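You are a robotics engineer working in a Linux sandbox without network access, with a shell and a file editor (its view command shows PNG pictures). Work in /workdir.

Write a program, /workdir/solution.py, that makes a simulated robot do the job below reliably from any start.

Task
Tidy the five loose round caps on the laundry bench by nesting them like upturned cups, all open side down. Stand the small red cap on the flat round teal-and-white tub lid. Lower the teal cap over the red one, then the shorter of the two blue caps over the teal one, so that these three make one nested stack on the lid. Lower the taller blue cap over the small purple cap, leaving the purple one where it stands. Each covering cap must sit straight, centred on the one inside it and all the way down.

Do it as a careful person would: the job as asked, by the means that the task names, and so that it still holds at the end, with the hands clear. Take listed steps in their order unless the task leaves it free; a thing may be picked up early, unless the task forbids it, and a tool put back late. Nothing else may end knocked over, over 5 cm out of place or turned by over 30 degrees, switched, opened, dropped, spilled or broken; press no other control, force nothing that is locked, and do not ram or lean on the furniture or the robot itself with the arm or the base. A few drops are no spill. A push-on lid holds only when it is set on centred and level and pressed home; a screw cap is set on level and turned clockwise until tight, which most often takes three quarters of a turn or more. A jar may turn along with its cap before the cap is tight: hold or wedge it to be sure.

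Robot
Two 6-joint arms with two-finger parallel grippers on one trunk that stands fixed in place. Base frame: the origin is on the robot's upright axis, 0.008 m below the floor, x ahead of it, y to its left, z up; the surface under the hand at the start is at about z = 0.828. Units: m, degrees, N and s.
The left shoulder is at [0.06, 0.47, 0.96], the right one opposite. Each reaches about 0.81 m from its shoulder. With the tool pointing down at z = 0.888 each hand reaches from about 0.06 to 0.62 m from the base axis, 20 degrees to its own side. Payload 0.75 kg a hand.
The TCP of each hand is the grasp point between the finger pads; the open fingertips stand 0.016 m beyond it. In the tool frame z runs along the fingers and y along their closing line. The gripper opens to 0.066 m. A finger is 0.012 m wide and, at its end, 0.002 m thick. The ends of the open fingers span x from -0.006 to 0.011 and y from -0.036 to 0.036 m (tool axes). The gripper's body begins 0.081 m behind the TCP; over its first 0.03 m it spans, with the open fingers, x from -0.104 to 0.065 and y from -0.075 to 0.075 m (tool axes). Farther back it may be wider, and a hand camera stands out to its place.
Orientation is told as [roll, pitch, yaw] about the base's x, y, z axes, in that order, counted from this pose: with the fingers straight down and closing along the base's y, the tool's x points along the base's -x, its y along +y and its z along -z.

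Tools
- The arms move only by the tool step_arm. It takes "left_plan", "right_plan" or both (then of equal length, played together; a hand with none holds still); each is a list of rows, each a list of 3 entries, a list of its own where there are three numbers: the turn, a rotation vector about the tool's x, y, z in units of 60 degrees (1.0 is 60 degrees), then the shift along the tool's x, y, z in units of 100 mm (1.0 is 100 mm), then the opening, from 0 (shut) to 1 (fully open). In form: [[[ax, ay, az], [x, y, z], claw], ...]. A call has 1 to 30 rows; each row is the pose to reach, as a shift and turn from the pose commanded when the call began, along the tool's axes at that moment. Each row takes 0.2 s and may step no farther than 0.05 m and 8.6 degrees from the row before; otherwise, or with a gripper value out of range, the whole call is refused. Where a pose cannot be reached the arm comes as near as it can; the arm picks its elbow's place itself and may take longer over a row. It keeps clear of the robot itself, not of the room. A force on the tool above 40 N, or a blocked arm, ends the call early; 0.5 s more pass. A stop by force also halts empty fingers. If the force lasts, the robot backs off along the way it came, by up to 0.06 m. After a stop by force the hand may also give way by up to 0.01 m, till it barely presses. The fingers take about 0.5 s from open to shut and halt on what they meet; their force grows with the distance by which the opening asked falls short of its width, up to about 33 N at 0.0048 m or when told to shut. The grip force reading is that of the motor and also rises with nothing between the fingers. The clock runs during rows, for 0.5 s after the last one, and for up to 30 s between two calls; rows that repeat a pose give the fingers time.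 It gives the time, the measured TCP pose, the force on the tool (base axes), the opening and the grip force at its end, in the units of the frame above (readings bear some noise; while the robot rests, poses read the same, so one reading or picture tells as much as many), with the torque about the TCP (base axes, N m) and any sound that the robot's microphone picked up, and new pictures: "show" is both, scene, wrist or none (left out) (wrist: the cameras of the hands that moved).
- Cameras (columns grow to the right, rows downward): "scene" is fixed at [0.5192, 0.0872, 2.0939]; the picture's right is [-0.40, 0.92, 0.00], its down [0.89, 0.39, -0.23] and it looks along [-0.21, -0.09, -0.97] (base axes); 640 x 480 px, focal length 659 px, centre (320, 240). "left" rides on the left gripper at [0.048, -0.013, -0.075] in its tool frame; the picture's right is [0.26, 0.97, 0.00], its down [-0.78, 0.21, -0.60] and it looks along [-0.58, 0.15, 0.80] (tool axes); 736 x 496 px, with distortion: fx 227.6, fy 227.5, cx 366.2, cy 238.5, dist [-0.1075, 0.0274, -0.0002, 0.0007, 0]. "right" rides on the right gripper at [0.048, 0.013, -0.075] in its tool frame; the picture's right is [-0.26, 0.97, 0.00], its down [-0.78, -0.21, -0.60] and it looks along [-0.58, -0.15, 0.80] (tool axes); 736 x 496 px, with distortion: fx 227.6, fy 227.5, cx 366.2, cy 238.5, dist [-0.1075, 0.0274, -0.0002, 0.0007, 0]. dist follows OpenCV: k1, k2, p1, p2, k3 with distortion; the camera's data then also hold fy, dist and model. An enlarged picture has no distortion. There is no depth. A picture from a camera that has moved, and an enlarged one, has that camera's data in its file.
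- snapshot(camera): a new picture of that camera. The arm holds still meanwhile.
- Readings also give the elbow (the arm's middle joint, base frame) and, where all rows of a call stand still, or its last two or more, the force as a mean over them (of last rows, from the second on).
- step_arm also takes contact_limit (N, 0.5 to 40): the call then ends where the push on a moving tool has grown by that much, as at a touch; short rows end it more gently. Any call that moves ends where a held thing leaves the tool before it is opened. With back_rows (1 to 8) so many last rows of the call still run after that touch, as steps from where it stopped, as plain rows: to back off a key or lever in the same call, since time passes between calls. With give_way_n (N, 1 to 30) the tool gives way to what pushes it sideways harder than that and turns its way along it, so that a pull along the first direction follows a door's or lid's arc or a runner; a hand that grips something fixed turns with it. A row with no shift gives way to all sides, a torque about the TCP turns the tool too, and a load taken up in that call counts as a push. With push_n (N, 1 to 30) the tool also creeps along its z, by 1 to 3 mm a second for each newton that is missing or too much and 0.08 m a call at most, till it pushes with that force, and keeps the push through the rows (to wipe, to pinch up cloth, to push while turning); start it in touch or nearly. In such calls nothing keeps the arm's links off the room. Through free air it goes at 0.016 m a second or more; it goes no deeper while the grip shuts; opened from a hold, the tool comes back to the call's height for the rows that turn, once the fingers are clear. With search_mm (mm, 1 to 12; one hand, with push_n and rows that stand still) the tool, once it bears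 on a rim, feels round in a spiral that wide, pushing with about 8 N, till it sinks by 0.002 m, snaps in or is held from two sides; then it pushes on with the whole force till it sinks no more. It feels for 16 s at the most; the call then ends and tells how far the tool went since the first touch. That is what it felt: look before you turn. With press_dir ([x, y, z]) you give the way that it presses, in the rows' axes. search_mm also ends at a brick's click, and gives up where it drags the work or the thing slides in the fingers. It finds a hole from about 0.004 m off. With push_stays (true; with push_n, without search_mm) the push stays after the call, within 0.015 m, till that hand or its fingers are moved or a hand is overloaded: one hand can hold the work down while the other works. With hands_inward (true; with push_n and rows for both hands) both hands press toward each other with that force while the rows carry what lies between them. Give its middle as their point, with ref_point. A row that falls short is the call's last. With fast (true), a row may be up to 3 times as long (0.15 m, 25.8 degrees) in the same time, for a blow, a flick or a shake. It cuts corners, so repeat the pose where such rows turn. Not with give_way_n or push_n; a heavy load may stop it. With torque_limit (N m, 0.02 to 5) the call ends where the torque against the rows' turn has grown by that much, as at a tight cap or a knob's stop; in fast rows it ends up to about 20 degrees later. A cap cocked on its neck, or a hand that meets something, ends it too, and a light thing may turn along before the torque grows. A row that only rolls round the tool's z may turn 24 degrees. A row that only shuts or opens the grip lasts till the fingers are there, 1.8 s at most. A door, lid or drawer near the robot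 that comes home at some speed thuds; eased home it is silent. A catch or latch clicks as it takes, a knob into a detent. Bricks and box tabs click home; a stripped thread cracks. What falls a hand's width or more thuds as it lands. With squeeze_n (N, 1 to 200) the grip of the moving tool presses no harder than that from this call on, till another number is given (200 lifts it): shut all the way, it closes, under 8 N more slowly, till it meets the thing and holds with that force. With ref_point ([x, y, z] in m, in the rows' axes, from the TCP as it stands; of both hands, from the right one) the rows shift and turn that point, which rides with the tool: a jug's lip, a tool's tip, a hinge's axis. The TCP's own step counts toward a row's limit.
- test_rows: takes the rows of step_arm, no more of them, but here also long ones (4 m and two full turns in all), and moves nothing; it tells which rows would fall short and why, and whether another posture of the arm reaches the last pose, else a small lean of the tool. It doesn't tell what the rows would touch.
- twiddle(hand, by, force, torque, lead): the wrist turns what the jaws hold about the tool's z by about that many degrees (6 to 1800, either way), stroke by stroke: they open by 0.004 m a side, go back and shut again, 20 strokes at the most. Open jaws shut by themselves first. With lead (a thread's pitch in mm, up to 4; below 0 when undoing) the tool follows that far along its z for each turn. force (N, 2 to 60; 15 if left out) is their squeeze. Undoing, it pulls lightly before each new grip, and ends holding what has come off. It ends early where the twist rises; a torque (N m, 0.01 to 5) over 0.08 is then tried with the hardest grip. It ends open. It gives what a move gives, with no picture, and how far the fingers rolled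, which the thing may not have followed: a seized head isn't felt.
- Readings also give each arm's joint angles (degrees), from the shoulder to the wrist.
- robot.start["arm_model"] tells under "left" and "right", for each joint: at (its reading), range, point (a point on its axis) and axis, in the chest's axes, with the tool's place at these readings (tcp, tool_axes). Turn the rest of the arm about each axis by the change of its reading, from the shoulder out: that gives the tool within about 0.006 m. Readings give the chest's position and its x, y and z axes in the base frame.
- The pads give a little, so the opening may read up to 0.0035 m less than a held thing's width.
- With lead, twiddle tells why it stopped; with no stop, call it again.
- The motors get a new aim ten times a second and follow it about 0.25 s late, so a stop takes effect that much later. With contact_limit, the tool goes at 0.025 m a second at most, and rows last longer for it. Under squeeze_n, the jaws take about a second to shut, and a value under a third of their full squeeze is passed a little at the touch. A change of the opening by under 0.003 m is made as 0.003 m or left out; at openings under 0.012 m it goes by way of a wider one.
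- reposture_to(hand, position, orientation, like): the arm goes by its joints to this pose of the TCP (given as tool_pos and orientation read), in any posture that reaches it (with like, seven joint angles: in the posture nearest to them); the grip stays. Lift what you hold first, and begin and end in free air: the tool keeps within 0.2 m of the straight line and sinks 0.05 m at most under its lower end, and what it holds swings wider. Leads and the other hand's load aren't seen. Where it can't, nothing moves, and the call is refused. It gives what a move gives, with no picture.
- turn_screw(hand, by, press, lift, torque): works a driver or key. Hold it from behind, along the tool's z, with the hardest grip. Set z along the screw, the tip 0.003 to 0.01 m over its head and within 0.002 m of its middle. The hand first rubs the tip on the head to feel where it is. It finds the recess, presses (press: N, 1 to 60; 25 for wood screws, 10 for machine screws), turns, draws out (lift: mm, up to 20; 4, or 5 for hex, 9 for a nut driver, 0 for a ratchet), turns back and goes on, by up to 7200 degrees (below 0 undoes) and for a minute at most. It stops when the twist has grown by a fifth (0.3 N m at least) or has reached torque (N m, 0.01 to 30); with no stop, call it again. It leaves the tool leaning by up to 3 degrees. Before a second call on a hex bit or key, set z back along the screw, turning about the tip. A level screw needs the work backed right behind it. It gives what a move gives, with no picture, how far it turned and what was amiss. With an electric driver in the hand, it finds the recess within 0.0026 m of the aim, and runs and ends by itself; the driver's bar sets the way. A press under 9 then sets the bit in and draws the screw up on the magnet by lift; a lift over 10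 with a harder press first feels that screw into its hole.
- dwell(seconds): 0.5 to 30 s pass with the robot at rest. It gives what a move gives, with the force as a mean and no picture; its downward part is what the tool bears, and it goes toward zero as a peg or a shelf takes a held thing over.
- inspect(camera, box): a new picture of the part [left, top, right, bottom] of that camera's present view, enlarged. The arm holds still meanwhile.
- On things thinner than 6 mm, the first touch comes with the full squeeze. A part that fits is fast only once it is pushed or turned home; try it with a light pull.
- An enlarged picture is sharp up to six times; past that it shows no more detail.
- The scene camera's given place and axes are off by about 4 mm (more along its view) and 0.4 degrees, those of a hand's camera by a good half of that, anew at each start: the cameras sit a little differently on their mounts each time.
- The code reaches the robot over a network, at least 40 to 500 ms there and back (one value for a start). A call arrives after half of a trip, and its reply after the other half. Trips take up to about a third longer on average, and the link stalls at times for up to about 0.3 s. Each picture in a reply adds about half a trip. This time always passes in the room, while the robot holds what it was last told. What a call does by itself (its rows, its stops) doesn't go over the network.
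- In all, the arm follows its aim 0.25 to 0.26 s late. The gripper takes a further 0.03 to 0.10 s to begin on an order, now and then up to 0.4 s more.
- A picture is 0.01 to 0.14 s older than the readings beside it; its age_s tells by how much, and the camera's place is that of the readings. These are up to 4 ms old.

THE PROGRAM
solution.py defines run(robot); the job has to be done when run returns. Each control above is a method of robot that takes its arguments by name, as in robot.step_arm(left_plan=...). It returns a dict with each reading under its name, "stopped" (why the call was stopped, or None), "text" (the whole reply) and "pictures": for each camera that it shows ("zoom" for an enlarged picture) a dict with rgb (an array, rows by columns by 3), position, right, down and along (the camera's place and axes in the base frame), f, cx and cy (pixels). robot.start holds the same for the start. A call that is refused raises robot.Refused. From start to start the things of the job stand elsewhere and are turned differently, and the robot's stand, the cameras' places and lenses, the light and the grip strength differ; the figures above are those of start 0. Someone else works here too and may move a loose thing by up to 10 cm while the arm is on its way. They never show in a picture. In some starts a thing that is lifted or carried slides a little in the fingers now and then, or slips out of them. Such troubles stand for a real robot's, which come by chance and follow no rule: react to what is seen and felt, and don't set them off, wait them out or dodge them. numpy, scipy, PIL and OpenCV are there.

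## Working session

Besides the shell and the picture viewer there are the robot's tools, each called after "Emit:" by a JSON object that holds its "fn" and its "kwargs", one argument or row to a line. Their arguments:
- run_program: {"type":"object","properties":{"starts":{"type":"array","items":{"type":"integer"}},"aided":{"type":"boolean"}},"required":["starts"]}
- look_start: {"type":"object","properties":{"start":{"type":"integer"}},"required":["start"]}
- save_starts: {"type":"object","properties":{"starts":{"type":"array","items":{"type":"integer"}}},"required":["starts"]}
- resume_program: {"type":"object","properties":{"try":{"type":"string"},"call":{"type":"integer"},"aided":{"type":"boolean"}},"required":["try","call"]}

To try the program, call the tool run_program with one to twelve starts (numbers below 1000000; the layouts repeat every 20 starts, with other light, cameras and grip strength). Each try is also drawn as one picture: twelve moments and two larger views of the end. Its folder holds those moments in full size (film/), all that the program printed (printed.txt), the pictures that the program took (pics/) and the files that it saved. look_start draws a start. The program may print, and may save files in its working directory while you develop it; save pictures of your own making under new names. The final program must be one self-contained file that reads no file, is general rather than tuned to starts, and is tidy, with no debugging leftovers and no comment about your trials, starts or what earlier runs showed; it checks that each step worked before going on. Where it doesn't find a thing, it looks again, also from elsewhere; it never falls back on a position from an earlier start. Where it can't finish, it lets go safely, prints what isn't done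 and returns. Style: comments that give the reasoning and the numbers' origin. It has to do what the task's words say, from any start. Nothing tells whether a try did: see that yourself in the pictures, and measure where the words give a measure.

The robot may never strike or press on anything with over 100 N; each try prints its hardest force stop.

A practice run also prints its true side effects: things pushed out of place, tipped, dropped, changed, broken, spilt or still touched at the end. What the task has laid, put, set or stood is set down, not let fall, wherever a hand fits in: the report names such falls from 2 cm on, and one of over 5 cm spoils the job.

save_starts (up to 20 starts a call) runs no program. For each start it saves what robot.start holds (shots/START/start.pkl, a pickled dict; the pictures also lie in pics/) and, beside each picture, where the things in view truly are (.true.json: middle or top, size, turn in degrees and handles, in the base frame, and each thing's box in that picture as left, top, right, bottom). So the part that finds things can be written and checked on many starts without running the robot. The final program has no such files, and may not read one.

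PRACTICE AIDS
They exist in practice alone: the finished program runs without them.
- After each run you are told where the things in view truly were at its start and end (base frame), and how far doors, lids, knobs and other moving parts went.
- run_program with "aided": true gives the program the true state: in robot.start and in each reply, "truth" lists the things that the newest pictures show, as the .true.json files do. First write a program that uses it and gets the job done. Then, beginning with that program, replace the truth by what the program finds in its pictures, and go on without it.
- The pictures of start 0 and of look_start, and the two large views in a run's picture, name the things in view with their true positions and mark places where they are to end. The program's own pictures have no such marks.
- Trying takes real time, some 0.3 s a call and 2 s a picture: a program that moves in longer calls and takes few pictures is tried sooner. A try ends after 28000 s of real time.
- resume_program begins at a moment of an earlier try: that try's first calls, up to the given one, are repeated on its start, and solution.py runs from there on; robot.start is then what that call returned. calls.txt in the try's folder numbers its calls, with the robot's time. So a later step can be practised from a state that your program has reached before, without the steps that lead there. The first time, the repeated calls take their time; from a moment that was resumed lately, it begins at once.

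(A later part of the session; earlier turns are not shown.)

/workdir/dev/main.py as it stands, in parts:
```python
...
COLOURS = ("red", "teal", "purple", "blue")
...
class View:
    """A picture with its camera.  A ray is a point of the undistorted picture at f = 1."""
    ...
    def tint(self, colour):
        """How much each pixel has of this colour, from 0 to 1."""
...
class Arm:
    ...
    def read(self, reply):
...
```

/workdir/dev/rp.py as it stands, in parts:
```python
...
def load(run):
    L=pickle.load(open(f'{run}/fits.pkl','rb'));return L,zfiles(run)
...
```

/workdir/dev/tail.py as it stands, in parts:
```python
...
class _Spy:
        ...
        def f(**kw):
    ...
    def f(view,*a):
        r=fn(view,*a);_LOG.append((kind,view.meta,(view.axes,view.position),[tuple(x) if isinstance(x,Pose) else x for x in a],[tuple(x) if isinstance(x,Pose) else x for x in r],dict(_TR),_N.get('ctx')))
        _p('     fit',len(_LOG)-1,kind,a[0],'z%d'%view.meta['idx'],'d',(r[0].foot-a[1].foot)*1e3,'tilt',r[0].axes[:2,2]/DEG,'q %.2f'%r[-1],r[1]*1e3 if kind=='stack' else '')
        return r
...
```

```bash
cd /workdir; sed -n 880,1200p dev/main.py; cat dev/tail.py; cat dev/ed.py; cat dev/rp.py
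```

```text
            return
        self.at[name] = self.standing(foot)
        self.seen.add(name)
        self.note_if_askew(arm, name, pose)

    def note_if_askew(self, arm, cap, pose):
        """A tilt beyond what the arm may have is the cap's own: it leans on something."""
        if np.arccos(min(pose.axes[2, 2], 1)) > (6 if arm.aligned else 10) * DEG:
            self.askew[cap], self.at[cap] = turn_onto(UP, pose.axes[:, 2]), pose.foot - arm.shift
        elif self.askew.pop(cap, None) is not None:
            self.at[cap] = self.standing(self.at[cap])

    def watch_cap(self, arm, cap, fresh=False):
        """Look at the cap that is to be picked up."""
        view = arm.look(body(cap, self.pose(cap, arm.shift)), (25 if fresh else 8) * MM)
        screens = arm.finger_screens()
        pose, share = self.locate(arm, view, cap, fresh, screens)
        if fresh and share < SURE:
            pose, share = best_fit([(pose, share), fit_any_way(view, cap, pose.foot, screens)])
        if share < SEEN:
            raise Trouble(f"the {cap} cap is not where it was")
        if fresh:
            self.note_if_askew(arm, cap, pose)
        self.align(arm, cap, pose)

    def watch_held(self, arm, view=None):
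        """Measure anew how the cap sits in the fingers, as it may have slid or swung."""
        view = view or arm.look(body(self.held, self.held_pose(arm)), 15 * MM)
        last, jaws, pinch = self.held_pose(arm), arm.tool.axes[:, 1], placed(PINCH, arm.tool)
        starts = [Pose(swung @ last.axes, pinch + swung @ (last.foot - pinch) - UP * slid * MM)
                  for swung in (turn(jaws * angle * DEG) for angle in (0, 15, -15))
                  for slid in (0, 7, 14)]
        pose, share = best_fit(fit_held(view, self.held, start, jaws, reaches) for start, reaches
                               in [(last, NARROW)] + [(start, WIDE) for start in starts])
        if share < SEEN or not self.grips(arm, self.held):
            raise Trouble(f"the {self.held} cap is not seen between the fingers")
        self.note_hold(arm, pose)

    def watch_base(self, arm, base, fresh=False):
        """Look at the held cap and what it is to go on; gives the seat for its foot, as read."""
        below = "lid" if self.on_lid(self.at[base]) else base
        offset = self.at[base] - self.at[below]
        wanted = [body(name, self.pose(name, arm.shift)) for name in (base, below)]
        view = arm.look(np.vstack([*wanted, body(self.held, self.held_pose(arm))]),
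                        (25 if fresh else 8) * MM)
        self.watch_held(arm, view)
        screens = arm.finger_screens() + [body(self.held, self.held_pose(arm))]
        upon = [body(base, Pose(LEVEL, offset))] if base != below else []
        pose, share = self.locate(arm, view, below, fresh, screens, upon)
        if upon and share > SEEN:
            pose, offset, share = fit_stack(view, base, pose, offset, screens)
        if share > SEEN:
            self.at[base] = self.at[below] + offset
            self.align(arm, below, pose)
        elif fresh or below == "lid":  # else it has just gone out of sight under its cover
            raise Trouble(f"the {base} one is not where it was")
        return self.standing(self.at[base]) + arm.shift

    # ---- planning

    @staticmethod
    def grasp(arm, cap, pose, lean, swing, rise=0.0):
        """The tool's pose for taking a cap at this pose, or so far above it along its axis.

        The pads take a cap just under its rounded top edge, the tips clear of the bench.
        """
        axes = pose.axes @ arm.leaning(pose.foot, lean, swing)
        pinch = placed(UP * (SHAPES[cap].height * 0.7 - MM + rise), pose)
        return Pose(axes, pinch - axes @ PINCH)

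    def best_swing(self, arm, cap, pose, lean):
        """The merit of the best swing for the hand round a cap at this pose, and that swing.

        The merit is 1 with the arm at ease, room for the open hand and no swing.
        """
        beneath = [name for name, foot in self.at.items()
                   if flat(foot - pose.foot) < SHAPES[name].radius - 5 * MM]
        best = (0.0, 0)
        for swing in SWINGS:
            cost = np.sqrt(abs(swing)) / 60
            if best[0] >= 1 - cost:
                break
            axes, place = self.grasp(arm, cap, pose, lean, swing)
            points = placed(hand(OPEN), Pose(axes, place))
            room = self.room(points, [cap, *beneath])
            if min(room, points[:, 2].min() - self.bench) > 2 * MM:
                ease = min(arm.ease(Pose(axes, place + arm.shift + UP * rise))
                           for rise in (0, 80 * MM))
                best = max(best, (min(ease, 0.85 + 0.15 * room / CLEAR) - cost, swing))
        return best

    def plan(self, cap, goal):
        """The arm and lean that suit both ends of the way: the cap keeps its lean in the hand.

        A way that was tried before counts for less, so that a mishap is not repeated.
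        """
        best, best_worth = None, -np.inf
        for arm in self.arms:
            for lean in LEANS:
                cost = abs(lean - 32) / 400 + 0.04 * self.tried[cap, arm, lean]
                if best_worth < 1 - cost:
                    merit = min(self.best_swing(arm, cap, end, lean)[0]
                                for end in (self.pose(cap), Pose(LEVEL, goal)))
                    if merit > WORKABLE and merit - cost > best_worth:
                        best, best_worth = (arm, lean), merit - cost
        return best

    def free_spots(self, cap, goal):
        """Places on bare wood with room for a hand round the cap, nearest the goal first."""
        grid = np.mgrid[-8:9, -8:9].reshape(2, -1).T * 25 * MM
        patch = rings([(radius, 0) for radius in (15, 30, 45)])
        for step in sorted(grid, key=flat):
            foot = np.r_[goal[:2] + step, self.bench]
            wood = self.scene.sample(self.scene.tint("wood"), self.scene.rays(patch + foot)[0][None])
            if (wood > 0).mean() > 0.95 and self.room(patch + foot, [cap]) > 5 * MM:
                yield foot

    # ---- handling

    @staticmethod
    def grips(arm, cap):
        """Whether the fingers are shut on this cap; the pads give by up to 3.5 mm."""
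        return arm.claw == 0 and -6 * MM < arm.opening - 2 * SHAPES[cap].radius < 4 * MM

    def pick(self, arm, cap, lean):
        """Come down round the cap, correcting at each stop: the widest leaves 4 mm a side."""
        self.tried[cap, arm, lean] += 1

        def aim(rise_mm):
            return self.grasp(arm, cap, self.pose(cap, arm.shift), lean, swing, rise_mm * MM)

        swing = self.best_swing(arm, cap, self.pose(cap), lean)[1]
        axes, place = aim(65)
        arm.move(Pose(axes, np.r_[place[:2], self.bench + arm.shift[2] + FREE_AIR]), FAST)
        for rise, pace, within in ((65, FAST / 2, 3 * MM), (40, SLOW, 1.5 * MM)):
            arm.settle(aim(rise), pace, within)
            self.check_unmoved(arm)
            self.watch_cap(arm, cap, fresh=True)
            if cap in self.askew:
                merit, swing = self.best_swing(arm, cap, self.pose(cap), lean)
                if merit < WORKABLE - 0.15:
                    raise Trouble(f"the {cap} cap leans out of this hand's reach")
        for rise in (30, 12, 0):
            arm.settle(aim(rise), within=MM)
            self.watch_cap(arm, cap)
        if np.linalg.norm(aim(0).foot - arm.tool.foot) > 2.5 * MM:
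            arm.settle(aim(0))
        arm.grip(0.0)
        if not self.grips(arm, cap):
            raise Trouble(f"the fingers did not shut on the {cap} cap")
        self.held = cap
        self.note_hold(arm, self.pose(cap, arm.shift))

    def held_swing(self, arm, foot):
        """The merit of standing the held cap at this foot, and the swing for it."""
        axis = self.hold.axes[:, 2]
        lean = np.arctan2(-axis[0], -axis[2]) / DEG
        return self.best_swing(arm, self.held, Pose(LEVEL, foot), lean)

    def aim_held(self, arm, foot, swing):
        """The tool's pose that stands the held cap upright with its rim at foot."""
        axes = turn_onto(self.held_pose(arm).axes[:, 2], UP) @ arm.tool.axes
        heading = np.arctan2(-axes[0, 1], axes[1, 1])
        axes = turn(UP * ((arm.bearing(foot) + swing) * DEG - heading)) @ axes
        return Pose(axes, foot - axes @ self.hold.foot)

    def carry(self, arm, goal, swing):
        """Lift the held cap no higher than the things on its way ask for, and take it there."""
        for _ in range(3):
            load = np.vstack([hand(arm.opening), body(self.held, self.hold)[::4], self.hold.foot])
            start = arm.tool
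            axes, place = self.aim_held(arm, goal + arm.shift, swing)
            above = np.r_[start.foot[:2], place[2]]
            ends = placed(load, Pose(start.axes, above)), placed(load, Pose(axes, place))
            swept = np.vstack(np.linspace(*ends, 20)) - arm.shift
            rise = max(0.0, self.bench + CLEAR / 2 - swept[:, 2].min())
            while self.room(swept + UP * rise, [self.held]) < CLEAR - 2 * MM:
                rise += 2 * MM
            if above[2] + rise < start.foot[2] + 3 * MM:
                break
            arm.settle(Pose(start.axes, above + UP * rise), 2 * SLOW, within=1.5 * MM)
            self.watch_held(arm)
        arm.settle(Pose(axes, place + UP * rise), FAST / 2, within=1.5 * MM)

    def lower(self, arm, base, swing):
        """Lower the held cap round its base in stages, centring it anew after each."""
        top = 0.0 if base == "lid" else SHAPES[base].height
        seat, goal = self.watch_base(arm, base, fresh=True), np.inf
        # Six stages are usual; a stickier arm is allowed more of the 2 mm of play by and by.
        for allowed in MM * np.linspace(0.8, 1.5, 18):
            error = self.held_pose(arm).foot - seat
            height, centred = error[2], flat(error) < allowed
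            if goal == 0 and height < 2.5 * MM and flat(error) < allowed + 0.5 * MM:
                return  # heights are seen to about 1 mm, and the arm stops as much astray
            if self.held_swing(arm, self.standing(self.at[base]))[0] < WORKABLE - 0.2:
                raise Trouble(f"the {self.held} cap has swung too far in the fingers")
            stuck = height > goal + 4 * MM and height > top / 2
            if stuck or height > top + 8 * MM or (height > top + MM and not centred):
                goal = top + 4.5 * MM  # line up just over the opening
            elif height > 7.5 * MM or not centred:
                goal = max(height - 11 * MM, 4.5 * MM)
            else:
                goal = 0
            if goal:
                arm.settle(self.aim_held(arm, seat + UP * goal, swing))
            else:  # touching up a cap that has landed would only rub it about
                arm.move(self.aim_held(arm, seat - UP * 0.3 * MM, swing), SLOW / 2)
            seat = self.watch_base(arm, base)
        raise Trouble(f"the {self.held} cap does not go down")

    def place(self, arm, base):
        """Take the held cap low over the bench, rise beside its base and seat it there."""
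        goal = self.at[base]
        swing = self.held_swing(arm, self.standing(goal))[1]
        back = (self.held_pose(arm).foot - arm.shift - goal)[:2]
        beside = (SHAPES["lid" if self.on_lid(goal) else base].radius
                  + SHAPES[self.held].radius + CLEAR)
        if flat(back) > beside:
            self.carry(arm, np.r_[goal[:2] + back * beside / flat(back), self.bench + CLEAR], swing)
            self.check_unmoved(arm)
        # From a little beyond the base, the camera sees more of it under the held cap.
        outward = (goal - arm.shoulder) * [1, 1, 0]
        beyond = goal + outward * 6 * MM / flat(outward)
        self.carry(arm, beyond + UP * (SHAPES[base].height + CLEAR), swing)
        self.lower(arm, base, swing)
        self.let_go(arm)

    def set_aside(self, arm, spots):
        """Stand the held cap on the first of these spots that the hand can get at."""
        for foot in spots:
            merit, swing = self.held_swing(arm, foot)
            if merit > WORKABLE - 0.1:  # the arm's bend was less well known when planning
                self.carry(arm, foot + UP * CLEAR, swing)
                self.watch_held(arm)
                # Bare wood gives the camera no height; the map's is good to 2 mm.
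                arm.move(self.aim_held(arm, foot + arm.shift - UP * 2 * MM, swing))
                self.let_go(arm)
                return
        raise Trouble(f"there is no free spot for the {self.held} cap")

    def put_down(self, arm):
        """Get rid of the held cap after a mishap: on a free spot, or else by feel."""
        try:
            self.scene = self.overview()
            self.set_aside(arm, self.free_spots(self.held, self.at[self.held]))
        except (Trouble, self.robot.Refused):
            if self.held and self.grips(arm, self.held):
                arm.feel_down(self.held_pose(arm).foot[2] - arm.shift[2] - self.bench)

    def let_go(self, arm):
        if self.held:
            self.at[self.held] = self.standing(self.held_pose(arm).foot - arm.shift)
            self.askew.pop(self.held, None)
        self.held = None
        arm.grip(1.0)

    def withdraw(self, arm):
        """Empty the hand, raise it straight off whatever it stands round, and park it."""
        if self.held and self.grips(arm, self.held):
            self.put_down(arm)
        if arm.claw < 1:
            self.let_go(arm)
        if arm.parked:
            return
        free = self.bench + arm.shift[2] + FREE_AIR
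        for rise, pace in ((30 * MM, SLOW), (np.inf, FAST / 2)):
            rise = min(rise, free - arm.tool.foot[2])
            if rise > 0:
                arm.move(Pose(arm.tool.axes, arm.tool.foot + UP * rise), pace)
        arm.move(Pose(TOOL_DOWN @ arm.bend, arm.home), FAST)
        arm.park()

    # ---- the whole

    def advance(self):
        """Make the one move that the first open step calls for."""
        cap, base = self.undone()[0]
        for name in (cap, base):
            if not self.outermost(name):
                raise Trouble(f"the {name} one is not in sight")
        plan = self.plan(cap, self.standing(self.at[base])) if {cap, base} <= self.seen else None
        if plan:
            self.pick(plan[0], cap, plan[1])
            self.place(plan[0], base)
            return
        # One of the two is covered, or no one hand spans the way: clear it, or come nearer.
        cap = self.outermost(cap if base in self.seen else base)
        for foot in islice(self.free_spots(cap, self.at[base]), 0, 36, 3):
            plan = self.plan(cap, foot)
            if plan:
                self.pick(plan[0], cap, plan[1])
                self.set_aside(plan[0], [foot])
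                return
        raise Trouble(f"no hand can get at the {cap} cap")

    def work(self):
        for rounds_left in reversed(range(ROUNDS)):
            try:
                for arm in self.arms:
                    self.withdraw(arm)
                    if not arm.calibrated:
                        arm.find_camera()
                self.survey()
                if not self.undone() or not rounds_left:
                    return
                self.advance()
            except (Trouble, self.robot.Refused) as trouble:
                print("Looking again:", trouble)


def run(robot):
    job = Job(robot)
    job.work()
    for cap, base in job.undone():
        print(f"Not done: the {cap} cap is not seated on the {base} one.")


# ======== DEV TAIL
import pickle, os, time
_LOG=[];_N={'zoom':0,'call':0,'t':0,'F':(0,)};_TR={}
_SZ={(0.036,0.028):'red',(0.112,0.01):'lid',(0.05,0.036):'teal',(0.058,0.04):'short blue',(0.057,0.052):'tall blue',(0.04,0.024):'purple'}
np.set_printoptions(linewidth=200,suppress=True,precision=1)
_F=None
def _p(*a):
    print(*a,file=_F,flush=True)
class _Spy:
    def __init__(s,r): s.r=r;s.start=r.start;s.Refused=r.Refused;s.n=0
    def __getattr__(s,k):
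        def f(**kw):
            rep=getattr(s.r,k)(**kw);s.n+=1;_N['call']=s.n
            if 't' in rep:_N['t']=rep['t']
            for sd in ('left','right'):
                if sd+'_force' in rep:_N['F']=max(_N['F'],(round(float(np.linalg.norm(rep[sd+'_force']))),s.n,rep[sd+'_joint angles'][3]))
            for c,p in rep.get('pictures',{}).items():
                if c=='zoom': p['idx']=_N['zoom'];_N['zoom']+=1
            for t in rep.get('truth') or []:
                if t['name']=='lid':
                    n=_SZ.get((t['size'][0],t['size'][2]));_TR[n]=t
            if rep.get('stopped') or 'sound' in rep.get('text','').lower(): _p('  !!',s.n,k,rep['stopped'],[l for l in rep['text'].split('\n') if 'ound' in l])
            return rep
        return f
_vi=View.__init__
def _vinit(s,picture,camera=None):
    _vi(s,picture,camera);s.meta={k:v for k,v in picture.items() if k!='rgb'}
View.__init__=_vinit
def _wrapfit(fn,kind):
    def f(view,*a):
        r=fn(view,*a);_LOG.append((kind,view.meta,(view.axes,view.position),[tuple(x) if isinstance(x,Pose) else x for x in a],[tuple(x) if isinstance(x,Pose) else x for x in r],dict(_TR),_N.get('ctx')))
        _p('     fit',len(_LOG)-1,kind,a[0],'z%d'%view.meta['idx'],'d',(r[0].foot-a[1].foot)*1e3,'tilt',r[0].axes[:2,2]/DEG,'q %.2f'%r[-1],r[1]*1e3 if kind=='stack' else '')
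        return r
    return f
fit_thing=_wrapfit(fit_thing,'thing');fit_stack=_wrapfit(fit_stack,'stack');fit_held=_wrapfit(fit_held,'held')
def _after(cls,name,fn):
    o=getattr(cls,name)
    def f(s,*a,**k):
        old=_N.get('ctx');_N['ctx']=name
        try:r=o(s,*a,**k)
        except Trouble as e:
            _p('  TROUBLE c%d in'%_N['call'],name,e);raise
        finally:_N['ctx']=old
        fn(s,r,*a,**k);return r
    setattr(cls,name,f)
def _tr(n): return (np.array(_TR[n]['centre'])*1e3,_TR[n]['tilt']) if n in _TR else ''
def _w(s,r,arm,name,*a,**k):
    _p('  watch c%d t%.0f'%(_N['call'],_N['t']),name,'shift',arm.shift*1e3,'bend',turn_vector(arm.bend)/DEG,*(('err',(s.held_pose(arm).foot-r)*1e3,'hold',s.hold.foot*1e3,s.hold.axes[:2,2]/DEG,'op %.1f'%(arm.opening*1e3),*_tr(s.held)) if s.held else ('pinch',(placed(PINCH,arm.tool)-s.at[name]-arm.shift)@s.pose(name).axes*1e3,*(('ASKEW',s.askew[name][:,2]/DEG) if name in s.askew else ()))),*_tr(name))
_after(Job,'watch_cap',_w);_after(Job,'watch_base',_w)
for _k in ('watch_held','check_unmoved','lower','pick','set_aside'):_after(Job,_k,lambda *a:0)
_after(Job,'seek',lambda s,r,n:_p('  SEEK c%d'%_N['call'],n,n in s.seen,s.at.get(n,0)*1e3,s.askew.get(n,LEVEL)[:,2]/DEG,*_tr(n)))
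_after(Job,'survey',lambda s,r,*a,**k:_p('SURVEY c%d'%_N['call'],' '.join('%s%s'%(n[:2],(s.at[n]*1e3).round(1).tolist()) for n in sorted(s.seen)),'off',[round(flat(s.at[c]-s.at[b])*1e3,1) for c,b in STEPS if c in s.at and b in s.at]))
_after(Job,'plan',lambda s,r,*a:_p('PLAN',a[0],r and (r[0].side,r[1])))
_after(Arm,'grip',lambda s,r,*a:_p('  GRIP c%d'%_N['call'],a,s.opening,s.joints))
_after(Arm,'find_camera',lambda s,r:_p('MOUNT',(s.lens.position-s.mount.foot)*1e3))
_run=run
def run(robot):
    global _F
    _F=open('dbg.txt','w');_LOG.clear();_N['zoom']=0;t=time.process_time()
    try:_run(_Spy(robot))
    finally:
        pickle.dump(_LOG,open('fits.pkl','wb'));_F.close()
        L=open('dbg.txt').read().split('\n');print([l[l.index('off'):] for l in L if l.startswith('SURVEY')][-1:],'plans',sum(l.startswith('PLAN') for l in L),'zooms',_N['zoom'],'cpu',round(time.process_time()-t),'F',_N['F'])
class Ed:
    def __init__(s,f='/workdir/dev/main.py'): s.f=f;s.s=open(f).read()
    def between(s,a,b,new):
        i=s.s.index(a);j=s.s.index(b,i) if b else len(s.s);s.s=s.s[:i]+new+s.s[j:]
    def rep(s,a,b):
        assert s.s.count(a)==1,(s.s.count(a),a);s.s=s.s.replace(a,b)
    def save(s): open(s.f,'w').write(s.s)
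import sys,pickle,glob,os,cv2,numpy as np
sys.path.insert(0,'/workdir/dev')
import main as M
from main import *
np.set_printoptions(linewidth=200,suppress=True,precision=2)
def zfiles(run): return sorted(glob.glob(f'{run}/pics/*_zoom.png'),key=lambda f:int(os.path.basename(f).split('_')[0]))
def load(run):
    L=pickle.load(open(f'{run}/fits.pkl','rb'));return L,zfiles(run)
def view(l,Z):
    p=dict(l[1]);p['rgb']=cv2.imread(Z[p['idx']])[:,:,::-1].copy();v=View(p,Pose(*l[2]));v.bgr=p['rgb'][:,:,::-1].copy();return v
def draw(v,im,pts,col):
    h=v.hull(pts)
    if len(h): cv2.polylines(im,[np.int32(np.round(v.pixels(v.rays(h)[0])*16))],True,col,1,cv2.LINE_AA,4)
def drawthing(v,im,name,pose,col):
    for p in SHAPES[name].parts: draw(v,im,placed(p.points,Pose(*pose)),col)
def sheet(ims,out,cols=3,w=620):
    o=[]
    for im in ims:
        h=int(w*.68);s=min(w/im.shape[1],h/im.shape[0]);im=cv2.resize(im,None,fx=s,fy=s,interpolation=cv2.INTER_AREA);c=np.zeros((h,w,3),np.uint8);c[:im.shape[0],:im.shape[1]]=im[:h,:w];o.append(c)
    while len(o)%cols:o.append(o[0]*0)
    cv2.imwrite(out,np.vstack([np.hstack(o[i:i+cols]) for i in range(0,len(o),cols)]))
def show(run,ids,out='pics/a.png',cols=3,w=620,raw=False):
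    L,Z=load(run);ims=[]
    for i in ids:
        l=L[i];v=view(l,Z);im=v.bgr.copy();a=l[3]
        if not raw:
            n='lid' if l[0]=='stack' else a[0]
            drawthing(v,im,n,a[1],(0,0,255));drawthing(v,im,n,l[4][0],(0,255,255))
            if l[0]=='stack':
                b=Pose(*l[4][0]);drawthing(v,im,a[0],Pose(b.axes,placed(l[4][1],b)),(0,255,255))
            for s in (a[5] if len(a)>5 else []): draw(v,im,s,(255,0,255))
        cv2.putText(im,'%d %s %.2f'%(i,a[0],l[4][-1]),(3,20),0,0.7,(0,255,0),2);ims.append(im)
    sheet(ims,out,cols,w)
if __name__=='__main__':
    raw='raw' in sys.argv
    ids=[int(x) for x in sys.argv[2:] if x!='raw']
    show(glob.glob('runs/'+sys.argv[1]+'*')[0],ids,cols=2 if len(ids)<=4 else 3,w=736 if len(ids)<=4 else 620,raw=raw)
def edgeim(v,name,pose,sc,reach,gain=1.0):
    im=np.uint8(np.clip((v.bgr/255.)**0.65*255*gain,0,255));ps=SHAPES[name].parts
    E,t=visible_edges(v,ps,[pose]*len(ps),sc,reach);m=misses(v,E,[pose]*len(ps));k=0
    for p in ps:
        h=v.hull(placed(p.points,pose));o=v.outline(h)[0]
        for x in v.pixels(v.rays(o[::3])[0]):cv2.circle(im,tuple(np.int32(x*16)),8,(255,255,255),-1,cv2.LINE_AA,4)
    for i,pts,nr,fd in E:
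        for x in v.pixels(fd):
            cv2.circle(im,tuple(np.int32(x*16)),20,(0,255,0) if abs(m[k])<.4*MM else (0,0,255),-1,cv2.LINE_AA,4);k+=1
    return im
```

```bash
cd /workdir; grep -v "  fit" runs/012_start25/dbg.txt | cut -c1-220 | head -50; ls runs/012_start25/pics | grep scene | head -12
```

```text
MOUNT [-1.8 -1.5  1.8]
MOUNT [2.1 0.3 0.9]
SURVEY c13 li[437.1, 70.0, 824.7] pu[346.9, -49.1, 824.7] re[327.5, 170.5, 824.7] sh[482.9, -97.0, 824.7] ta[377.9, -167.1, 824.7] te[421.8, 239.6, 824.7] off [148.7, 116.9, 342.1, 122.0]
PLAN red ('left', 20)
  TROUBLE c16 in check_unmoved something on the bench has been moved
  TROUBLE c16 in pick something on the bench has been moved
SURVEY c27 li[437.1, 70.0, 824.7] pu[346.9, -49.1, 824.7] re[327.5, 170.5, 824.7] sh[482.9, -97.0, 824.7] ta[377.9, -167.1, 824.7] te[421.8, 239.6, 824.7] off [148.7, 116.9, 342.1, 122.0]
PLAN red ('left', 24)
  TROUBLE c30 in check_unmoved something on the bench has been moved
  TROUBLE c30 in pick something on the bench has been moved
SURVEY c41 li[437.1, 70.0, 824.7] pu[346.9, -49.1, 824.7] re[327.5, 170.5, 824.7] sh[482.9, -97.0, 824.7] ta[377.9, -167.1, 824.7] te[421.8, 239.6, 824.7] off [148.7, 116.9, 342.1, 122.0]
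PLAN red ('left', 16)
  TROUBLE c44 in check_unmoved something on the bench has been moved
  TROUBLE c44 in pick something on the bench has been moved
SURVEY c55 li[437.1, 70.0, 824.7] pu[346.9, -49.1, 824.7] re[327.6, 170.6, 824.7] sh[482.9, -97.0, 824.7] ta[377.9, -167.1, 824.7] te[421.8, 239.6, 824.7] off [148.7, 116.8, 342.1, 122.0]
PLAN red ('left', 20)
  watch c59 t99 red shift [-0.6 -5.7  3.7] bend [ 1.6 -2.7 -0.6] pinch [ 0.2  5.7 80.1]
  TROUBLE c61 in check_unmoved something on the bench has been moved
  TROUBLE c61 in pick something on the bench has been moved
SURVEY c72 li[437.1, 70.0, 824.7] pu[346.9, -49.1, 824.7] re[327.5, 170.5, 824.7] sh[482.9, -97.0, 824.7] ta[377.9, -167.1, 824.7] te[421.8, 239.6, 824.7] off [148.7, 116.9, 342.1, 122.0]
PLAN red ('left', 24)
  TROUBLE c75 in check_unmoved something on the bench has been moved
  TROUBLE c75 in pick something on the bench has been moved
SURVEY c86 li[437.1, 70.0, 824.7] pu[346.9, -49.1, 824.7] re[327.6, 170.5, 824.7] sh[482.9, -97.0, 824.7] ta[377.9, -167.1, 824.7] te[421.8, 239.6, 824.7] off [148.7, 116.9, 342.1, 122.0]
PLAN red ('right', 40)
  watch c91 t158 red shift [-7.8  7.6 -3.5] bend [-3.8 -0.6  3.1] pinch [  5.8 -13.2  89. ]
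  watch c94 t163 red shift [-6.5  9.2 -2.4] bend [-4.  -0.6  3.4] pinch [-0.8 -0.9 56. ]
  watch c96 t166 red shift [-6.7  9.1 -2. ] bend [-4.  -0.6  3.4] pinch [ 0.4  0.3 46.5]
  watch c98 t168 red shift [-7.   9.4 -1.5] bend [-4.1 -0.7  3.4] pinch [-0.5 -0.5 28.8]
  watch c101 t173 red shift [-7.3  9.3 -1.8] bend [-4.1 -0.7  3.4] pinch [ 0.6  1.  18.3]
  GRIP c102 (0.0,) 0.0347 [69.6 56.2 48.6 -8.9 35.9  4.8]
  watch c124 t210 lid shift [-7.3 10.3 -1.4] bend [-3.8 -1.4  3.2] err [3.7 4.1 9.1] hold [16.5 -0.  19.3] [-37.3  -0.6] op 34.7
  watch c127 t214 lid shift [-7.7 10.6 -1.3] bend [-3.8 -1.4  3.3] err [ 0.8 -0.2  3.5] hold [16.4 -0.1 19.4] [-37.4  -0.6] op 34.7
  watch c130 t218 lid shift [-7.8 10.5 -1.6] bend [-3.8 -1.4  3.3] err [ 0.2 -0.5  4.6] hold [16.5 -0.1 19.1] [-37.6  -0.7] op 34.7
  watch c132 t220 lid shift [-7.7 10.8 -1.2] bend [-3.8 -1.5  3.2] err [ 0.2 -1.3  1.1] hold [16.3 -0.1 19.6] [-37.3  -0.6] op 34.7
  GRIP c133 (1.0,) 0.0657 [ 57.7  45.9  66.2 -11.   28.8   7.1]
SURVEY c145 li[437.1, 70.0, 824.7] pu[346.9, -49.1, 824.7] re[437.5, 68.6, 834.3] sh[482.9, -97.0, 824.7] ta[377.9, -167.1, 824.7] te[421.8, 239.6, 824.7] off [1.5, 171.7, 342.1, 122.0]
PLAN teal ('left', 28)
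  TROUBLE c148 in check_unmoved something on the bench has been moved
  TROUBLE c148 in pick something on the bench has been moved
SURVEY c158 li[437.1, 70.0, 824.7] pu[346.9, -49.1, 824.7] re[437.5, 68.6, 834.3] sh[482.9, -97.0, 824.7] ta[377.9, -167.1, 824.7] te[421.8, 239.6, 824.7] off [1.5, 171.7, 342.1, 122.0]
PLAN teal ('left', 24)
  TROUBLE c161 in check_unmoved something on the bench has been moved
  TROUBLE c161 in pick something on the bench has been moved
SURVEY c172 li[437.1, 70.0, 824.7] pu[346.9, -49.1, 824.7] re[437.5, 68.6, 834.3] sh[482.9, -97.0, 824.7] ta[377.9, -167.1, 824.7] te[421.8, 239.6, 824.7] off [1.5, 171.7, 342.1, 122.0]
PLAN teal ('left', 20)
  TROUBLE c175 in check_unmoved something on the bench has been moved
  TROUBLE c175 in pick something on the bench has been moved
SURVEY c185 li[437.1, 70.0, 824.7] pu[346.9, -49.1, 824.7] re[437.5, 68.6, 834.3] sh[482.9, -97.0, 824.7] ta[377.9, -167.1, 824.7] te[421.8, 239.6, 824.7] off [1.5, 171.7, 342.1, 122.0]
PLAN teal ('left', 16)
000_scene.json
000_scene.png
009_scene.json
009_scene.png
019_scene.json
019_scene.png
026_scene.json
026_scene.png
036_scene.json
036_scene.png
043_scene.json
043_scene.png
```

```bash
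cd /workdir; cat > dev/t_unm.py <<'E'
import sys,json,glob
sys.path.insert(0,'dev')
from rp import *
def sv(f):
    p=json.load(open(f.replace('.png','.json')));p['rgb']=cv2.imread(f)[:,:,::-1].copy();return p
run=sys.argv[1]
F=sorted(glob.glob(run+'/pics/*_scene.png'),key=lambda f:int(os.path.basename(f).split('_')[0]))
print(F[:4]); print(open(F[0].replace('.png','.json')).read()[:600])
a,b=[sv(F[int(i)]) for i in sys.argv[2:4]]
A,B=View(a),View(b)
ims=[a['rgb'][:,:,::-1],b['rgb'][:,:,::-1]]
m=np.zeros_like(ims[0])
for c,col in zip(COLOURS,[(0,0,255),(160,160,0),(255,0,200),(255,80,0)]):
    m[B.tint(c)-A.tint(c)>0.5]=col
cv2.imwrite('pics/a.png',np.hstack(ims+[m]))
E
python dev/t_unm.py runs/012_start25 0 1; head -30 runs/012_start25/calls.txt | cut -c1-150
```

```text
['runs/012_start25/pics/000_scene.png', 'runs/012_start25/pics/009_scene.png', 'runs/012_start25/pics/019_scene.png', 'runs/012_start25/pics/026_scene.png']
{"position": [0.5218, -0.0578, 2.0926], "right": [0.5045, 0.8634, 0.0], "down": [0.8409, -0.4914, -0.2269], "along": [-0.1959, 0.1145, -0.9739], "f": 659.4, "cx": 320.0, "cy": 240.0, "age_s": 0.051}
1 4.1 s step_arm
2 5.1 s reposture_to
3 5.4 s inspect
4 11.0 s step_arm
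5 12.0 s reposture_to
6 12.2 s inspect
7 12.7 s snapshot
8 13.2 s inspect
9 13.8 s inspect
10 14.4 s inspect
11 14.8 s inspect
12 15.4 s inspect
13 16.1 s inspect
14 23.1 s step_arm
15 24.9 s step_arm
16 25.1 s snapshot
17 28.9 s step_arm
18 30.4 s step_arm
19 35.6 s step_arm
20 36.6 s reposture_to
21 36.9 s snapshot
22 37.3 s inspect
23 37.9 s inspect
24 38.5 s inspect
25 38.9 s inspect
26 39.5 s inspect
27 40.1 s inspect
28 47.5 s step_arm
29 49.4 s step_arm
30 49.7 s snapshot
```

```bash
cd /workdir; ls runs/012_start25/pics | head -30 | tr '\n' ' '; python dev/t_unm.py runs/012_start25 1 2 >/dev/null
```

```text
000_left.json 000_left.png 000_right.json 000_right.png 000_scene.json 000_scene.png 004_zoom.json 004_zoom.png 008_zoom.json 008_zoom.png 009_scene.json 009_scene.png 010_zoom.json 010_zoom.png 011_zoom.json 011_zoom.png 012_zoom.json 012_zoom.png 013_zoom.json 013_zoom.png 014_zoom.json 014_zoom.png 015_zoom.json 015_zoom.png 019_scene.json 019_scene.png 026_scene.json 026_scene.png 027_zoom.json 027_zoom.png 
```

View /workdir/pics/a.png

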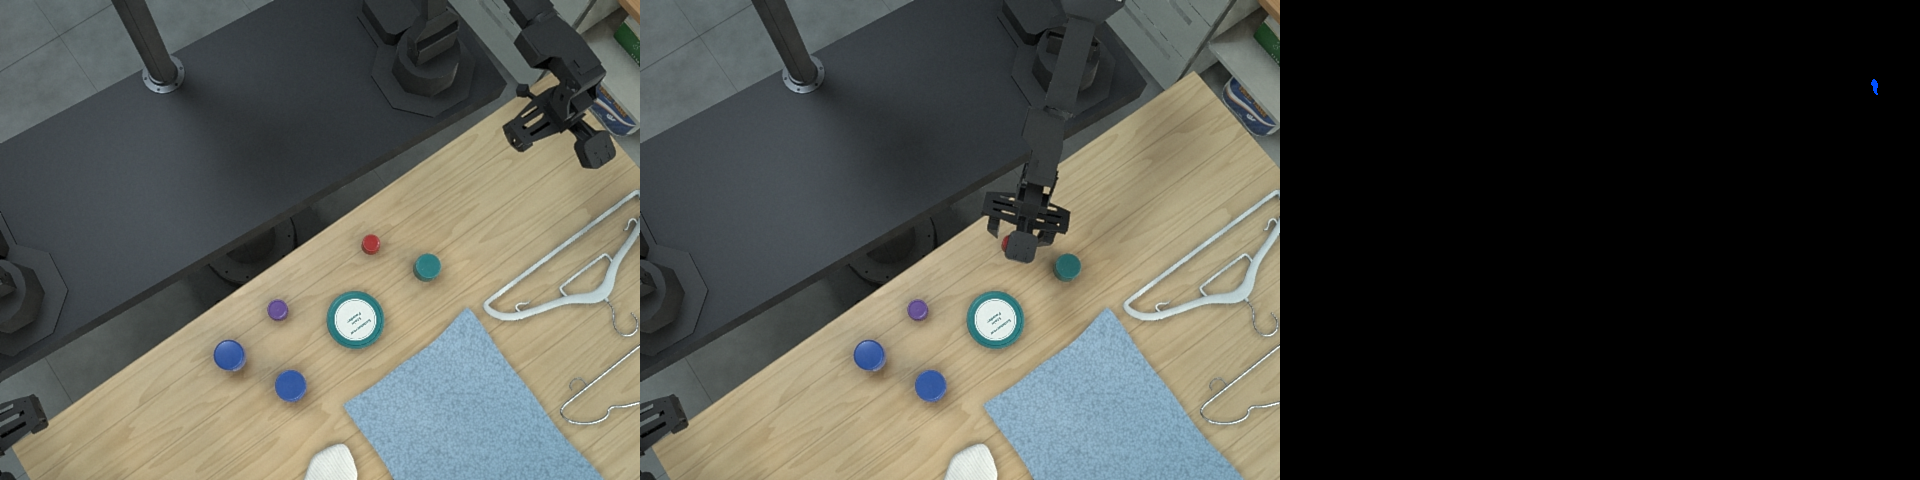

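```bash
cd /workdir; grep -v "  fit" runs/012_start30/dbg.txt | cut -c1-230 | sed -n '/PLAN tall/,$p' | head -70
```

```text
PLAN tall blue ('right', 28)
  watch c223 t331 tall blue shift [-8.6  6.3 12.8] bend [-0.3  0.7  0.1] pinch [  0.7   0.5 103.1]
  watch c226 t335 tall blue shift [-8.1  5.8 12.9] bend [-0.3  1.2  0.2] pinch [-0.1  1.2 76.8]
  watch c228 t337 tall blue shift [-8.1  5.3 13. ] bend [-0.3  1.3  0.2] pinch [ 0.   0.8 66.1]
  watch c230 t340 tall blue shift [-7.5  5.2 13.2] bend [-0.3  1.4  0.2] pinch [ 0.1  0.1 47.6]
  watch c232 t342 tall blue shift [-7.3  5.1 13.3] bend [-0.3  1.4  0.1] pinch [-0.1  0.2 35.6]
  GRIP c233 (0.0,) 0.0546 [ 35.4  13.7 117.8  -1.5  19.1   1.5]
  watch c241 t355 purple shift [-6.4  7.4  7.8] bend [-0.1  1.2  0.1] err [ 3.3  2.2 40.9] hold [17.5 -0.  36.9] [-26.9   0. ] op 54.6
  watch c245 t361 purple shift [-5.7  7.8  8. ] bend [-0.1  1.2  0.1] err [-0.7 -0.1 28.8] hold [17.5 -0.  36.8] [-27.1   0. ] op 54.6
  watch c247 t364 purple shift [-5.1  8.1  8.2] bend [-0.1  1.2  0.1] err [-1.   0.1 18.1] hold [17.5 -0.  36.8] [-26.9   0.1] op 54.6
  watch c253 t373 purple shift [-5.1  8.1  8.2] bend [-0.1  1.2  0.1] err [ 1.3 -0.3  7.4] hold [17.3  0.1 37. ] [-26.9  -0.2] op 54.6
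  watch c259 t381 purple shift [-5.1  8.1  8.2] bend [-0.1  1.2  0.1] err [0.6 1.1 5.6] hold [17.3  0.2 36.6] [-27.2  -0.4] op 54.6
  watch c265 t390 purple shift [-5.1  8.1  8.2] bend [-0.1  1.2  0.1] err [-0.7  0.3  5.7] hold [16.9  0.4 35.9] [-27.3  -0.8] op 54.6
  watch c267 t392 purple shift [-5.1  8.1  8.2] bend [-0.1  1.2  0.1] err [0.4 1.1 5.8] hold [17.1  0.3 35.2] [-27.8  -0.7] op 54.6
  watch c271 t397 purple shift [-5.1  8.1  8.2] bend [-0.1  1.2  0.1] err [0.1 0.3 5.7] hold [16.9  0.3 34.4] [-27.8  -0.6] op 54.6
  watch c273 t400 purple shift [-5.1  8.1  8.2] bend [-0.1  1.2  0.1] err [0.7 1.3 5.5] hold [17.   0.3 33.8] [-28.4  -0.7] op 54.3
  watch c279 t408 purple shift [-5.1  8.1  8.2] bend [-0.1  1.2  0.1] err [0.5 0.3 5.5] hold [17.   0.3 33.5] [-28.5  -0.7] op 54.3
  watch c281 t411 purple shift [-5.1  8.1  8.2] bend [-0.1  1.2  0.1] err [0.5 1.8 5.5] hold [17.   0.1 32.7] [-29.   -0.2] op 54.3
  watch c287 t420 purple shift [-5.1  8.1  8.2] bend [-0.1  1.2  0.1] err [-0.1  0.7  5.6] hold [16.9 -0.1 32.3] [-29.2   0.2] op 54.3
  watch c289 t422 purple shift [-5.1  8.1  8.2] bend [-0.1  1.2  0.1] err [0.8 1.6 5.6] hold [16.9 -0.1 31.4] [-29.6   0.2] op 54.3
  watch c295 t431 purple shift [-5.1  8.1  8.2] bend [-0.1  1.2  0.1] err [0.3 1.4 5.8] hold [16.8 -0.2 31.2] [-29.6   0.4] op 54.3
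  watch c298 t434 purple shift [-5.1  8.1  8.2] bend [-0.1  1.2  0.1] err [0.2 0.2 5.7] hold [15.7 -0.3 30. ] [-29.4   0.6] op 54.3
  watch c300 t437 purple shift [-5.1  8.1  8.2] bend [-0.1  1.2  0.1] err [0.3 0.6 5.7] hold [15.  -0.2 28. ] [-29.7   0.5] op 54.1
  watch c302 t439 purple shift [-5.1  8.1  8.2] bend [-0.1  1.2  0.1] err [0.6 1.5 5.7] hold [14.1 -0.2 25.1] [-30.1   0.7] op 54.3
  watch c308 t448 purple shift [-5.1  8.1  8.2] bend [-0.1  1.2  0.1] err [-0.3  1.   5.7] hold [14.  -0.2 24.5] [-30.4   0.7] op 54.1
  watch c310 t450 purple shift [-5.1  8.1  8.2] bend [-0.1  1.2  0.1] err [0.4 1.  5.6] hold [13.2 -0.1 22.1] [-30.8   0.7] op 54.3
  TROUBLE c310 in lower the tall blue cap does not go down
  GRIP c317 (1.0,) 0.0658 [ 42.3  17.9 118.1 -49.4  20.9  74.1]
SURVEY c328 li[493.3, 23.4, 810.0] pu[404.8, -96.4, 810.0] sh[494.5, 22.4, 819.6] ta[439.9, -208.2, 810.0] off [1.0, 0.7, 1.0, 117.3]
PLAN tall blue ('right', 24)
  watch c332 t490 tall blue shift [-8.1  6.3 13. ] bend [ 0.1  0.6 -0.1] pinch [ 3.   1.3 93.1]
  watch c335 t493 tall blue shift [-8.2  5.9 13. ] bend [ 0.4  1.  -0.2] pinch [-0.3  0.2 74.9]
  watch c337 t495 tall blue shift [-8.   5.9 13. ] bend [ 0.3  1.1 -0.1] pinch [-0.3  0.7 63.9]
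  watch c339 t498 tall blue shift [-7.8  5.9 13.3] bend [ 0.3  1.1 -0.1] pinch [-1.2  0.2 45.3]
  watch c341 t500 tall blue shift [-7.6  5.9 13. ] bend [ 0.2  1.2 -0.1] pinch [-1.  -0.6 34.4]
  GRIP c342 (0.0,) 0.0541 [ 35.5  15.9 112.9   0.   26.4   0.2]
  watch c351 t514 purple shift [-8.8  5.9 14.1] bend [ 0.3  1.  -0.1] err [ 6.   2.9 32.5] hold [14.2 -0.1 36.8] [-23.    0.2] op 54.1
  watch c356 t520 purple shift [-8.7  6.1 14.1] bend [ 0.3  1.  -0.1] err [-1.  -0.5 27.4] hold [14.2 -0.1 36.8] [-23.1   0.3] op 54.1
  watch c362 t529 purple shift [-8.7  6.1 14.1] bend [ 0.3  1.  -0.1] err [-0.6 -0.4 27.9] hold [14.3 -0.1 36.8] [-23.2   0.3] op 54.1
  watch c368 t539 purple shift [-8.7  6.1 14.1] bend [ 0.3  1.  -0.1] err [-1.7  0.9 15.6] hold [14.2 -0.1 36.9] [-23.    0.3] op 54.1
  watch c370 t541 purple shift [-8.7  6.1 14.1] bend [ 0.3  1.  -0.1] err [0.4 0.4 4. ] hold [14.2 -0.  36.9] [-23.    0.1] op 54.1
  watch c372 t543 purple shift [-8.7  6.1 14.1] bend [ 0.3  1.  -0.1] err [ 0.9  0.4 -0.3] hold [14.1  0.1 37. ] [-22.9   0. ] op 54.1
  GRIP c373 (1.0,) 0.066 [ 48.2  23.2 100.7   0.8  31.2  -0.8]
SURVEY c383 li[493.4, 23.4, 810.0] sh[494.5, 22.4, 819.6] ta[404.6, -96.0, 810.0] off [1.0, 0.7, 1.0, 0.4]
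```

```bash
cd /workdir; grep -v "  fit" runs/012_start23/dbg.txt | grep -v pinch | cut -c1-230 
```

```text
MOUNT [-4.7  1.   0.1]
MOUNT [ 0.9  3.2 -2.4]
SURVEY c13 li[396.9, 78.6, 811.3] pu[292.0, -27.0, 811.3] re[301.6, 192.9, 811.3] sh[419.8, -92.8, 811.3] ta[306.9, -148.3, 811.3] te[404.7, 248.8, 811.3] off [148.8, 117.2, 341.9, 122.2]
PLAN red ('left', 20)
  GRIP c27 (0.0,) 0.0351 [ 46.8   8.2 127.4   7.9  25.9  -7.8]
  watch c38 t56 lid shift [ 6.4 -5.3 11.2] bend [-2.5 -0.4  0.9] err [ 5.7 -3.7  9. ] hold [ 6.7  0.4 22.2] [-16.4  -0.7] op 35.1
  watch c44 t65 lid shift [ 6.5 -5.2 11.2] bend [-2.5 -0.4  0.9] err [ 1.6 -1.6  4.5] hold [ 6.7  0.4 22.2] [-16.6  -0.7] op 35.1
  watch c50 t74 lid shift [ 6.5 -5.3 11.3] bend [-2.4 -0.3  0.9] err [ 0.8 -0.6  3.8] hold [ 6.7  0.4 22.3] [-16.5  -0.6] op 35.1
  watch c52 t76 lid shift [ 6.3 -5.1 11.4] bend [-2.4 -0.3  0.9] err [ 0.3 -0.2  3.7] hold [ 6.7  0.3 22.3] [-16.5  -0.3] op 35.1
  watch c54 t78 lid shift [ 6.3 -5.3 11.1] bend [-2.4 -0.2  0.9] err [ 0.7 -0.5 -0. ] hold [ 6.4  0.3 22.4] [-14.7  -0.3] op 35.1
  GRIP c55 (1.0,) 0.0659 [48.  30.8 87.9  4.1 45.3 -2.9]
SURVEY c66 li[397.1, 78.5, 811.3] pu[292.0, -27.0, 811.3] re[397.8, 78.2, 820.9] sh[419.8, -92.8, 811.3] ta[306.9, -148.3, 811.3] te[404.7, 248.8, 811.3] off [0.8, 170.8, 341.9, 122.2]
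PLAN teal ('left', 24)
  GRIP c84 (0.0,) 0.0488 [ 31.4  11.8 121.6   6.   23.6  -6.7]
  watch c92 t137 red shift [ 6.6 -4.3 11.1] bend [-2.5  0.1  0.9] err [ 4.7 -3.1 37.1] hold [10.1  0.  27.9] [-21.3   0.3] op 48.8
  watch c94 t139 red shift [ 6.9 -4.6 11.3] bend [-2.4  0.2  0.8] err [-0.2 -0.2 32.4] hold [ 9.8  0.1 28.2] [-21.9   0.6] op 48.8
  watch c96 t142 red shift [ 6.6 -4.4 11.4] bend [-2.3  0.2  0.8] err [ 0.1 -0.2 21.1] hold [ 9.9  0.2 28. ] [-22.6   0.5] op 48.8
  watch c99 t146 red shift [ 7.  -4.2 11.4] bend [-2.2  0.1  0.7] err [-0.1 -0.1  9.6] hold [10.   0.3 27.9] [-22.7   0.3] op 48.8
  watch c105 t155 red shift [ 7.2 -4.1 11.3] bend [-2.1  0.1  0.7] err [-0.1 -1.4  5.1] hold [ 9.8  0.2 28.2] [-22.    0.2] op 48.8
  watch c109 t160 red shift [ 7.1 -4.5 11.1] bend [-2.2  0.   0.7] err [-0.1  0.   4.9] hold [ 9.7  0.3 28.2] [-21.8   0.2] op 48.8
  watch c111 t163 red shift [ 7.1 -4.4 11.2] bend [-2.2  0.   0.7] err [-0.4 -0.   0.1] hold [ 9.7  0.2 28.3] [-21.5   0.3] op 48.8
  GRIP c112 (1.0,) 0.0659 [48.2 26.9 94.   3.8 36.6 -3.2]
SURVEY c122 li[396.9, 78.6, 811.3] pu[291.8, -27.0, 811.3] sh[419.8, -92.8, 811.3] ta[306.9, -148.3, 811.3] te[396.6, 78.5, 820.9] off [0.4, 0.7, 172.9, 122.2]
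PLAN short blue ('right', 32)
  GRIP c138 (0.0,) 0.0573 [ 47.8  24.  104.6  -7.7  17.6   7. ]
  watch c151 t227 teal shift [-1.2  3.9 12.7] bend [-2.2  2.4  1.3] err [ 2.2  5.5 46.7] hold [15.9 -0.  28.3] [-29.5   0.1] op 57.3
  watch c155 t233 teal shift [-1.7  4.4 12.6] bend [-2.2  2.5  1.3] err [ 0.4  0.2 41.2] hold [15.8 -0.1 28.7] [-29.2   0.2] op 57.3
  watch c158 t237 teal shift [-1.7  4.4 12.8] bend [-2.2  2.4  1.3] err [-0.   0.3 28.9] hold [15.7 -0.1 28.6] [-29.2   0.2] op 57.3
  watch c160 t239 teal shift [-1.9  4.6 12.5] bend [-2.2  2.4  1.3] err [ 0.1  0.1 17.2] hold [15.5 -0.2 28.8] [-29.6   0.2] op 57.3
  watch c162 t242 teal shift [-2.4  4.7 12.6] bend [-2.2  2.4  1.3] err [ 0.4 -0.5  6.7] hold [15.5 -0.2 28.8] [-29.6   0.2] op 57.3
  watch c164 t245 teal shift [-2.3  5.  12.4] bend [-2.2  2.3  1.3] err [ 0.1 -0.4  0.2] hold [15.5 -0.2 28.9] [-29.4  -0. ] op 57.3
  GRIP c165 (1.0,) 0.0659 [59.6 44.5 65.  -4.  37.5  2.7]
SURVEY c177 li[397.0, 78.8, 811.3] pu[291.7, -27.0, 811.3] sh[396.7, 78.2, 820.9] ta[306.9, -148.3, 811.3] off [0.4, 0.8, 0.8, 122.2]
PLAN tall blue ('right', 24)
  GRIP c191 (0.0,) 0.0542 [ 54.4   8.  125.4  -7.2  20.2   6.7]
  watch c200 t300 purple shift [-1.   4.3 13.3] bend [-1.8  2.6  1.1] err [ 2.6  5.5 33.3] hold [15.3  0.1 37.6] [-22.2  -0.3] op 54.2
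  watch c206 t309 purple shift [-1.1  4.5 13.2] bend [-1.8  2.6  1.1] err [ 0.1 -1.1 27.7] hold [15.3  0.1 37.5] [-22.4  -0.3] op 54.2
  watch c212 t318 purple shift [-1.   4.4 13.1] bend [-1.8  2.6  1.1] err [-0.6 -0.6 27.7] hold [15.3  0.1 37.5] [-22.5  -0.3] op 54.2
  watch c215 t322 purple shift [-1.   4.4 13.1] bend [-1.8  2.6  1.1] err [-0.4  0.8 16.5] hold [15.2  0.1 37.5] [-22.2  -0.3] op 54.2
  watch c217 t325 purple shift [-1.   4.4 13.1] bend [-1.8  2.6  1.1] err [-0.1 -0.4  5.8] hold [15.4  0.1 37.4] [-22.8  -0.3] op 54.2
  watch c219 t327 purple shift [-1.   4.4 13.1] bend [-1.8  2.6  1.1] err [ 0.2 -0.9 -0.7] hold [15.3  0.  37.5] [-22.8  -0.3] op 54.2
  GRIP c220 (1.0,) 0.0659 [ 63.7  22.4 102.5  -5.   29.5   4.1]
SURVEY c230 li[397.0, 78.8, 811.3] sh[396.7, 78.2, 820.9] ta[292.9, -28.9, 811.3] off [0.4, 0.8, 0.8, 2.2]
PLAN tall blue ('left', 32)
  GRIP c245 (0.0,) 0.0542 [63.5 28.4 94.6  5.6 24.1 -5.5]
  GRIP c252 (1.0,) 0.0659 [61.5 40.  73.1  3.8 34.8 -3.3]
SURVEY c264 li[397.0, 78.8, 811.3] pu[291.8, -27.0, 811.3] sh[396.7, 78.2, 820.9] ta[342.4, -78.0, 811.3] off [0.4, 0.8, 0.8, 71.8]
PLAN tall blue ('left', 28)
  GRIP c281 (0.0,) 0.0542 [61.6 41.8 69.   3.7 40.8 -2.9]
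  watch c289 t439 purple shift [ 7.  -3.9 14. ] bend [-2.2  0.7  0.7] err [ 2.5 -5.4 33.9] hold [15.9  0.2 35.4] [-25.6   0.1] op 54.2
  watch c291 t441 purple shift [ 7.  -3.9 14. ] bend [-2.2  0.7  0.7] err [ 0.1  0.1 29.4] hold [16.   0.2 35.3] [-25.8   0. ] op 54.2
  watch c295 t447 purple shift [ 7.4 -3.8 14.1] bend [-2.2  0.7  0.7] err [ 0.3 -0.2 18.6] hold [16.   0.2 35.3] [-25.7   0. ] op 54.2
  watch c297 t449 purple shift [ 7.4 -3.8 14.1] bend [-2.2  0.7  0.7] err [-0.2  0.4  7.2] hold [16.   0.2 35.2] [-26.1   0.1] op 54.2
  watch c299 t452 purple shift [ 7.4 -3.8 14.1] bend [-2.2  0.7  0.7] err [ 1.3  0.6 -0.1] hold [16.1  0.2 35.2] [-26.3   0. ] op 54.2
  watch c301 t454 purple shift [ 7.4 -3.8 14.1] bend [-2.2  0.7  0.7] err [ 0.  -0.4  4.8] hold [15.9  0.2 35.2] [-25.9  -0. ] op 54.2
  watch c303 t456 purple shift [ 7.4 -3.8 14.1] bend [-2.2  0.7  0.7] err [-0.7  0.3 -0.1] hold [15.9  0.2 35.3] [-26.  -0.] op 54.2
  GRIP c304 (1.0,) 0.0659 [63.6 29.7 90.2  4.6 32.6 -4. ]
SURVEY c315 li[397.0, 78.8, 811.3] sh[396.7, 78.2, 820.9] ta[291.2, -26.8, 811.3] off [0.4, 0.8, 0.8, 0.7]
```

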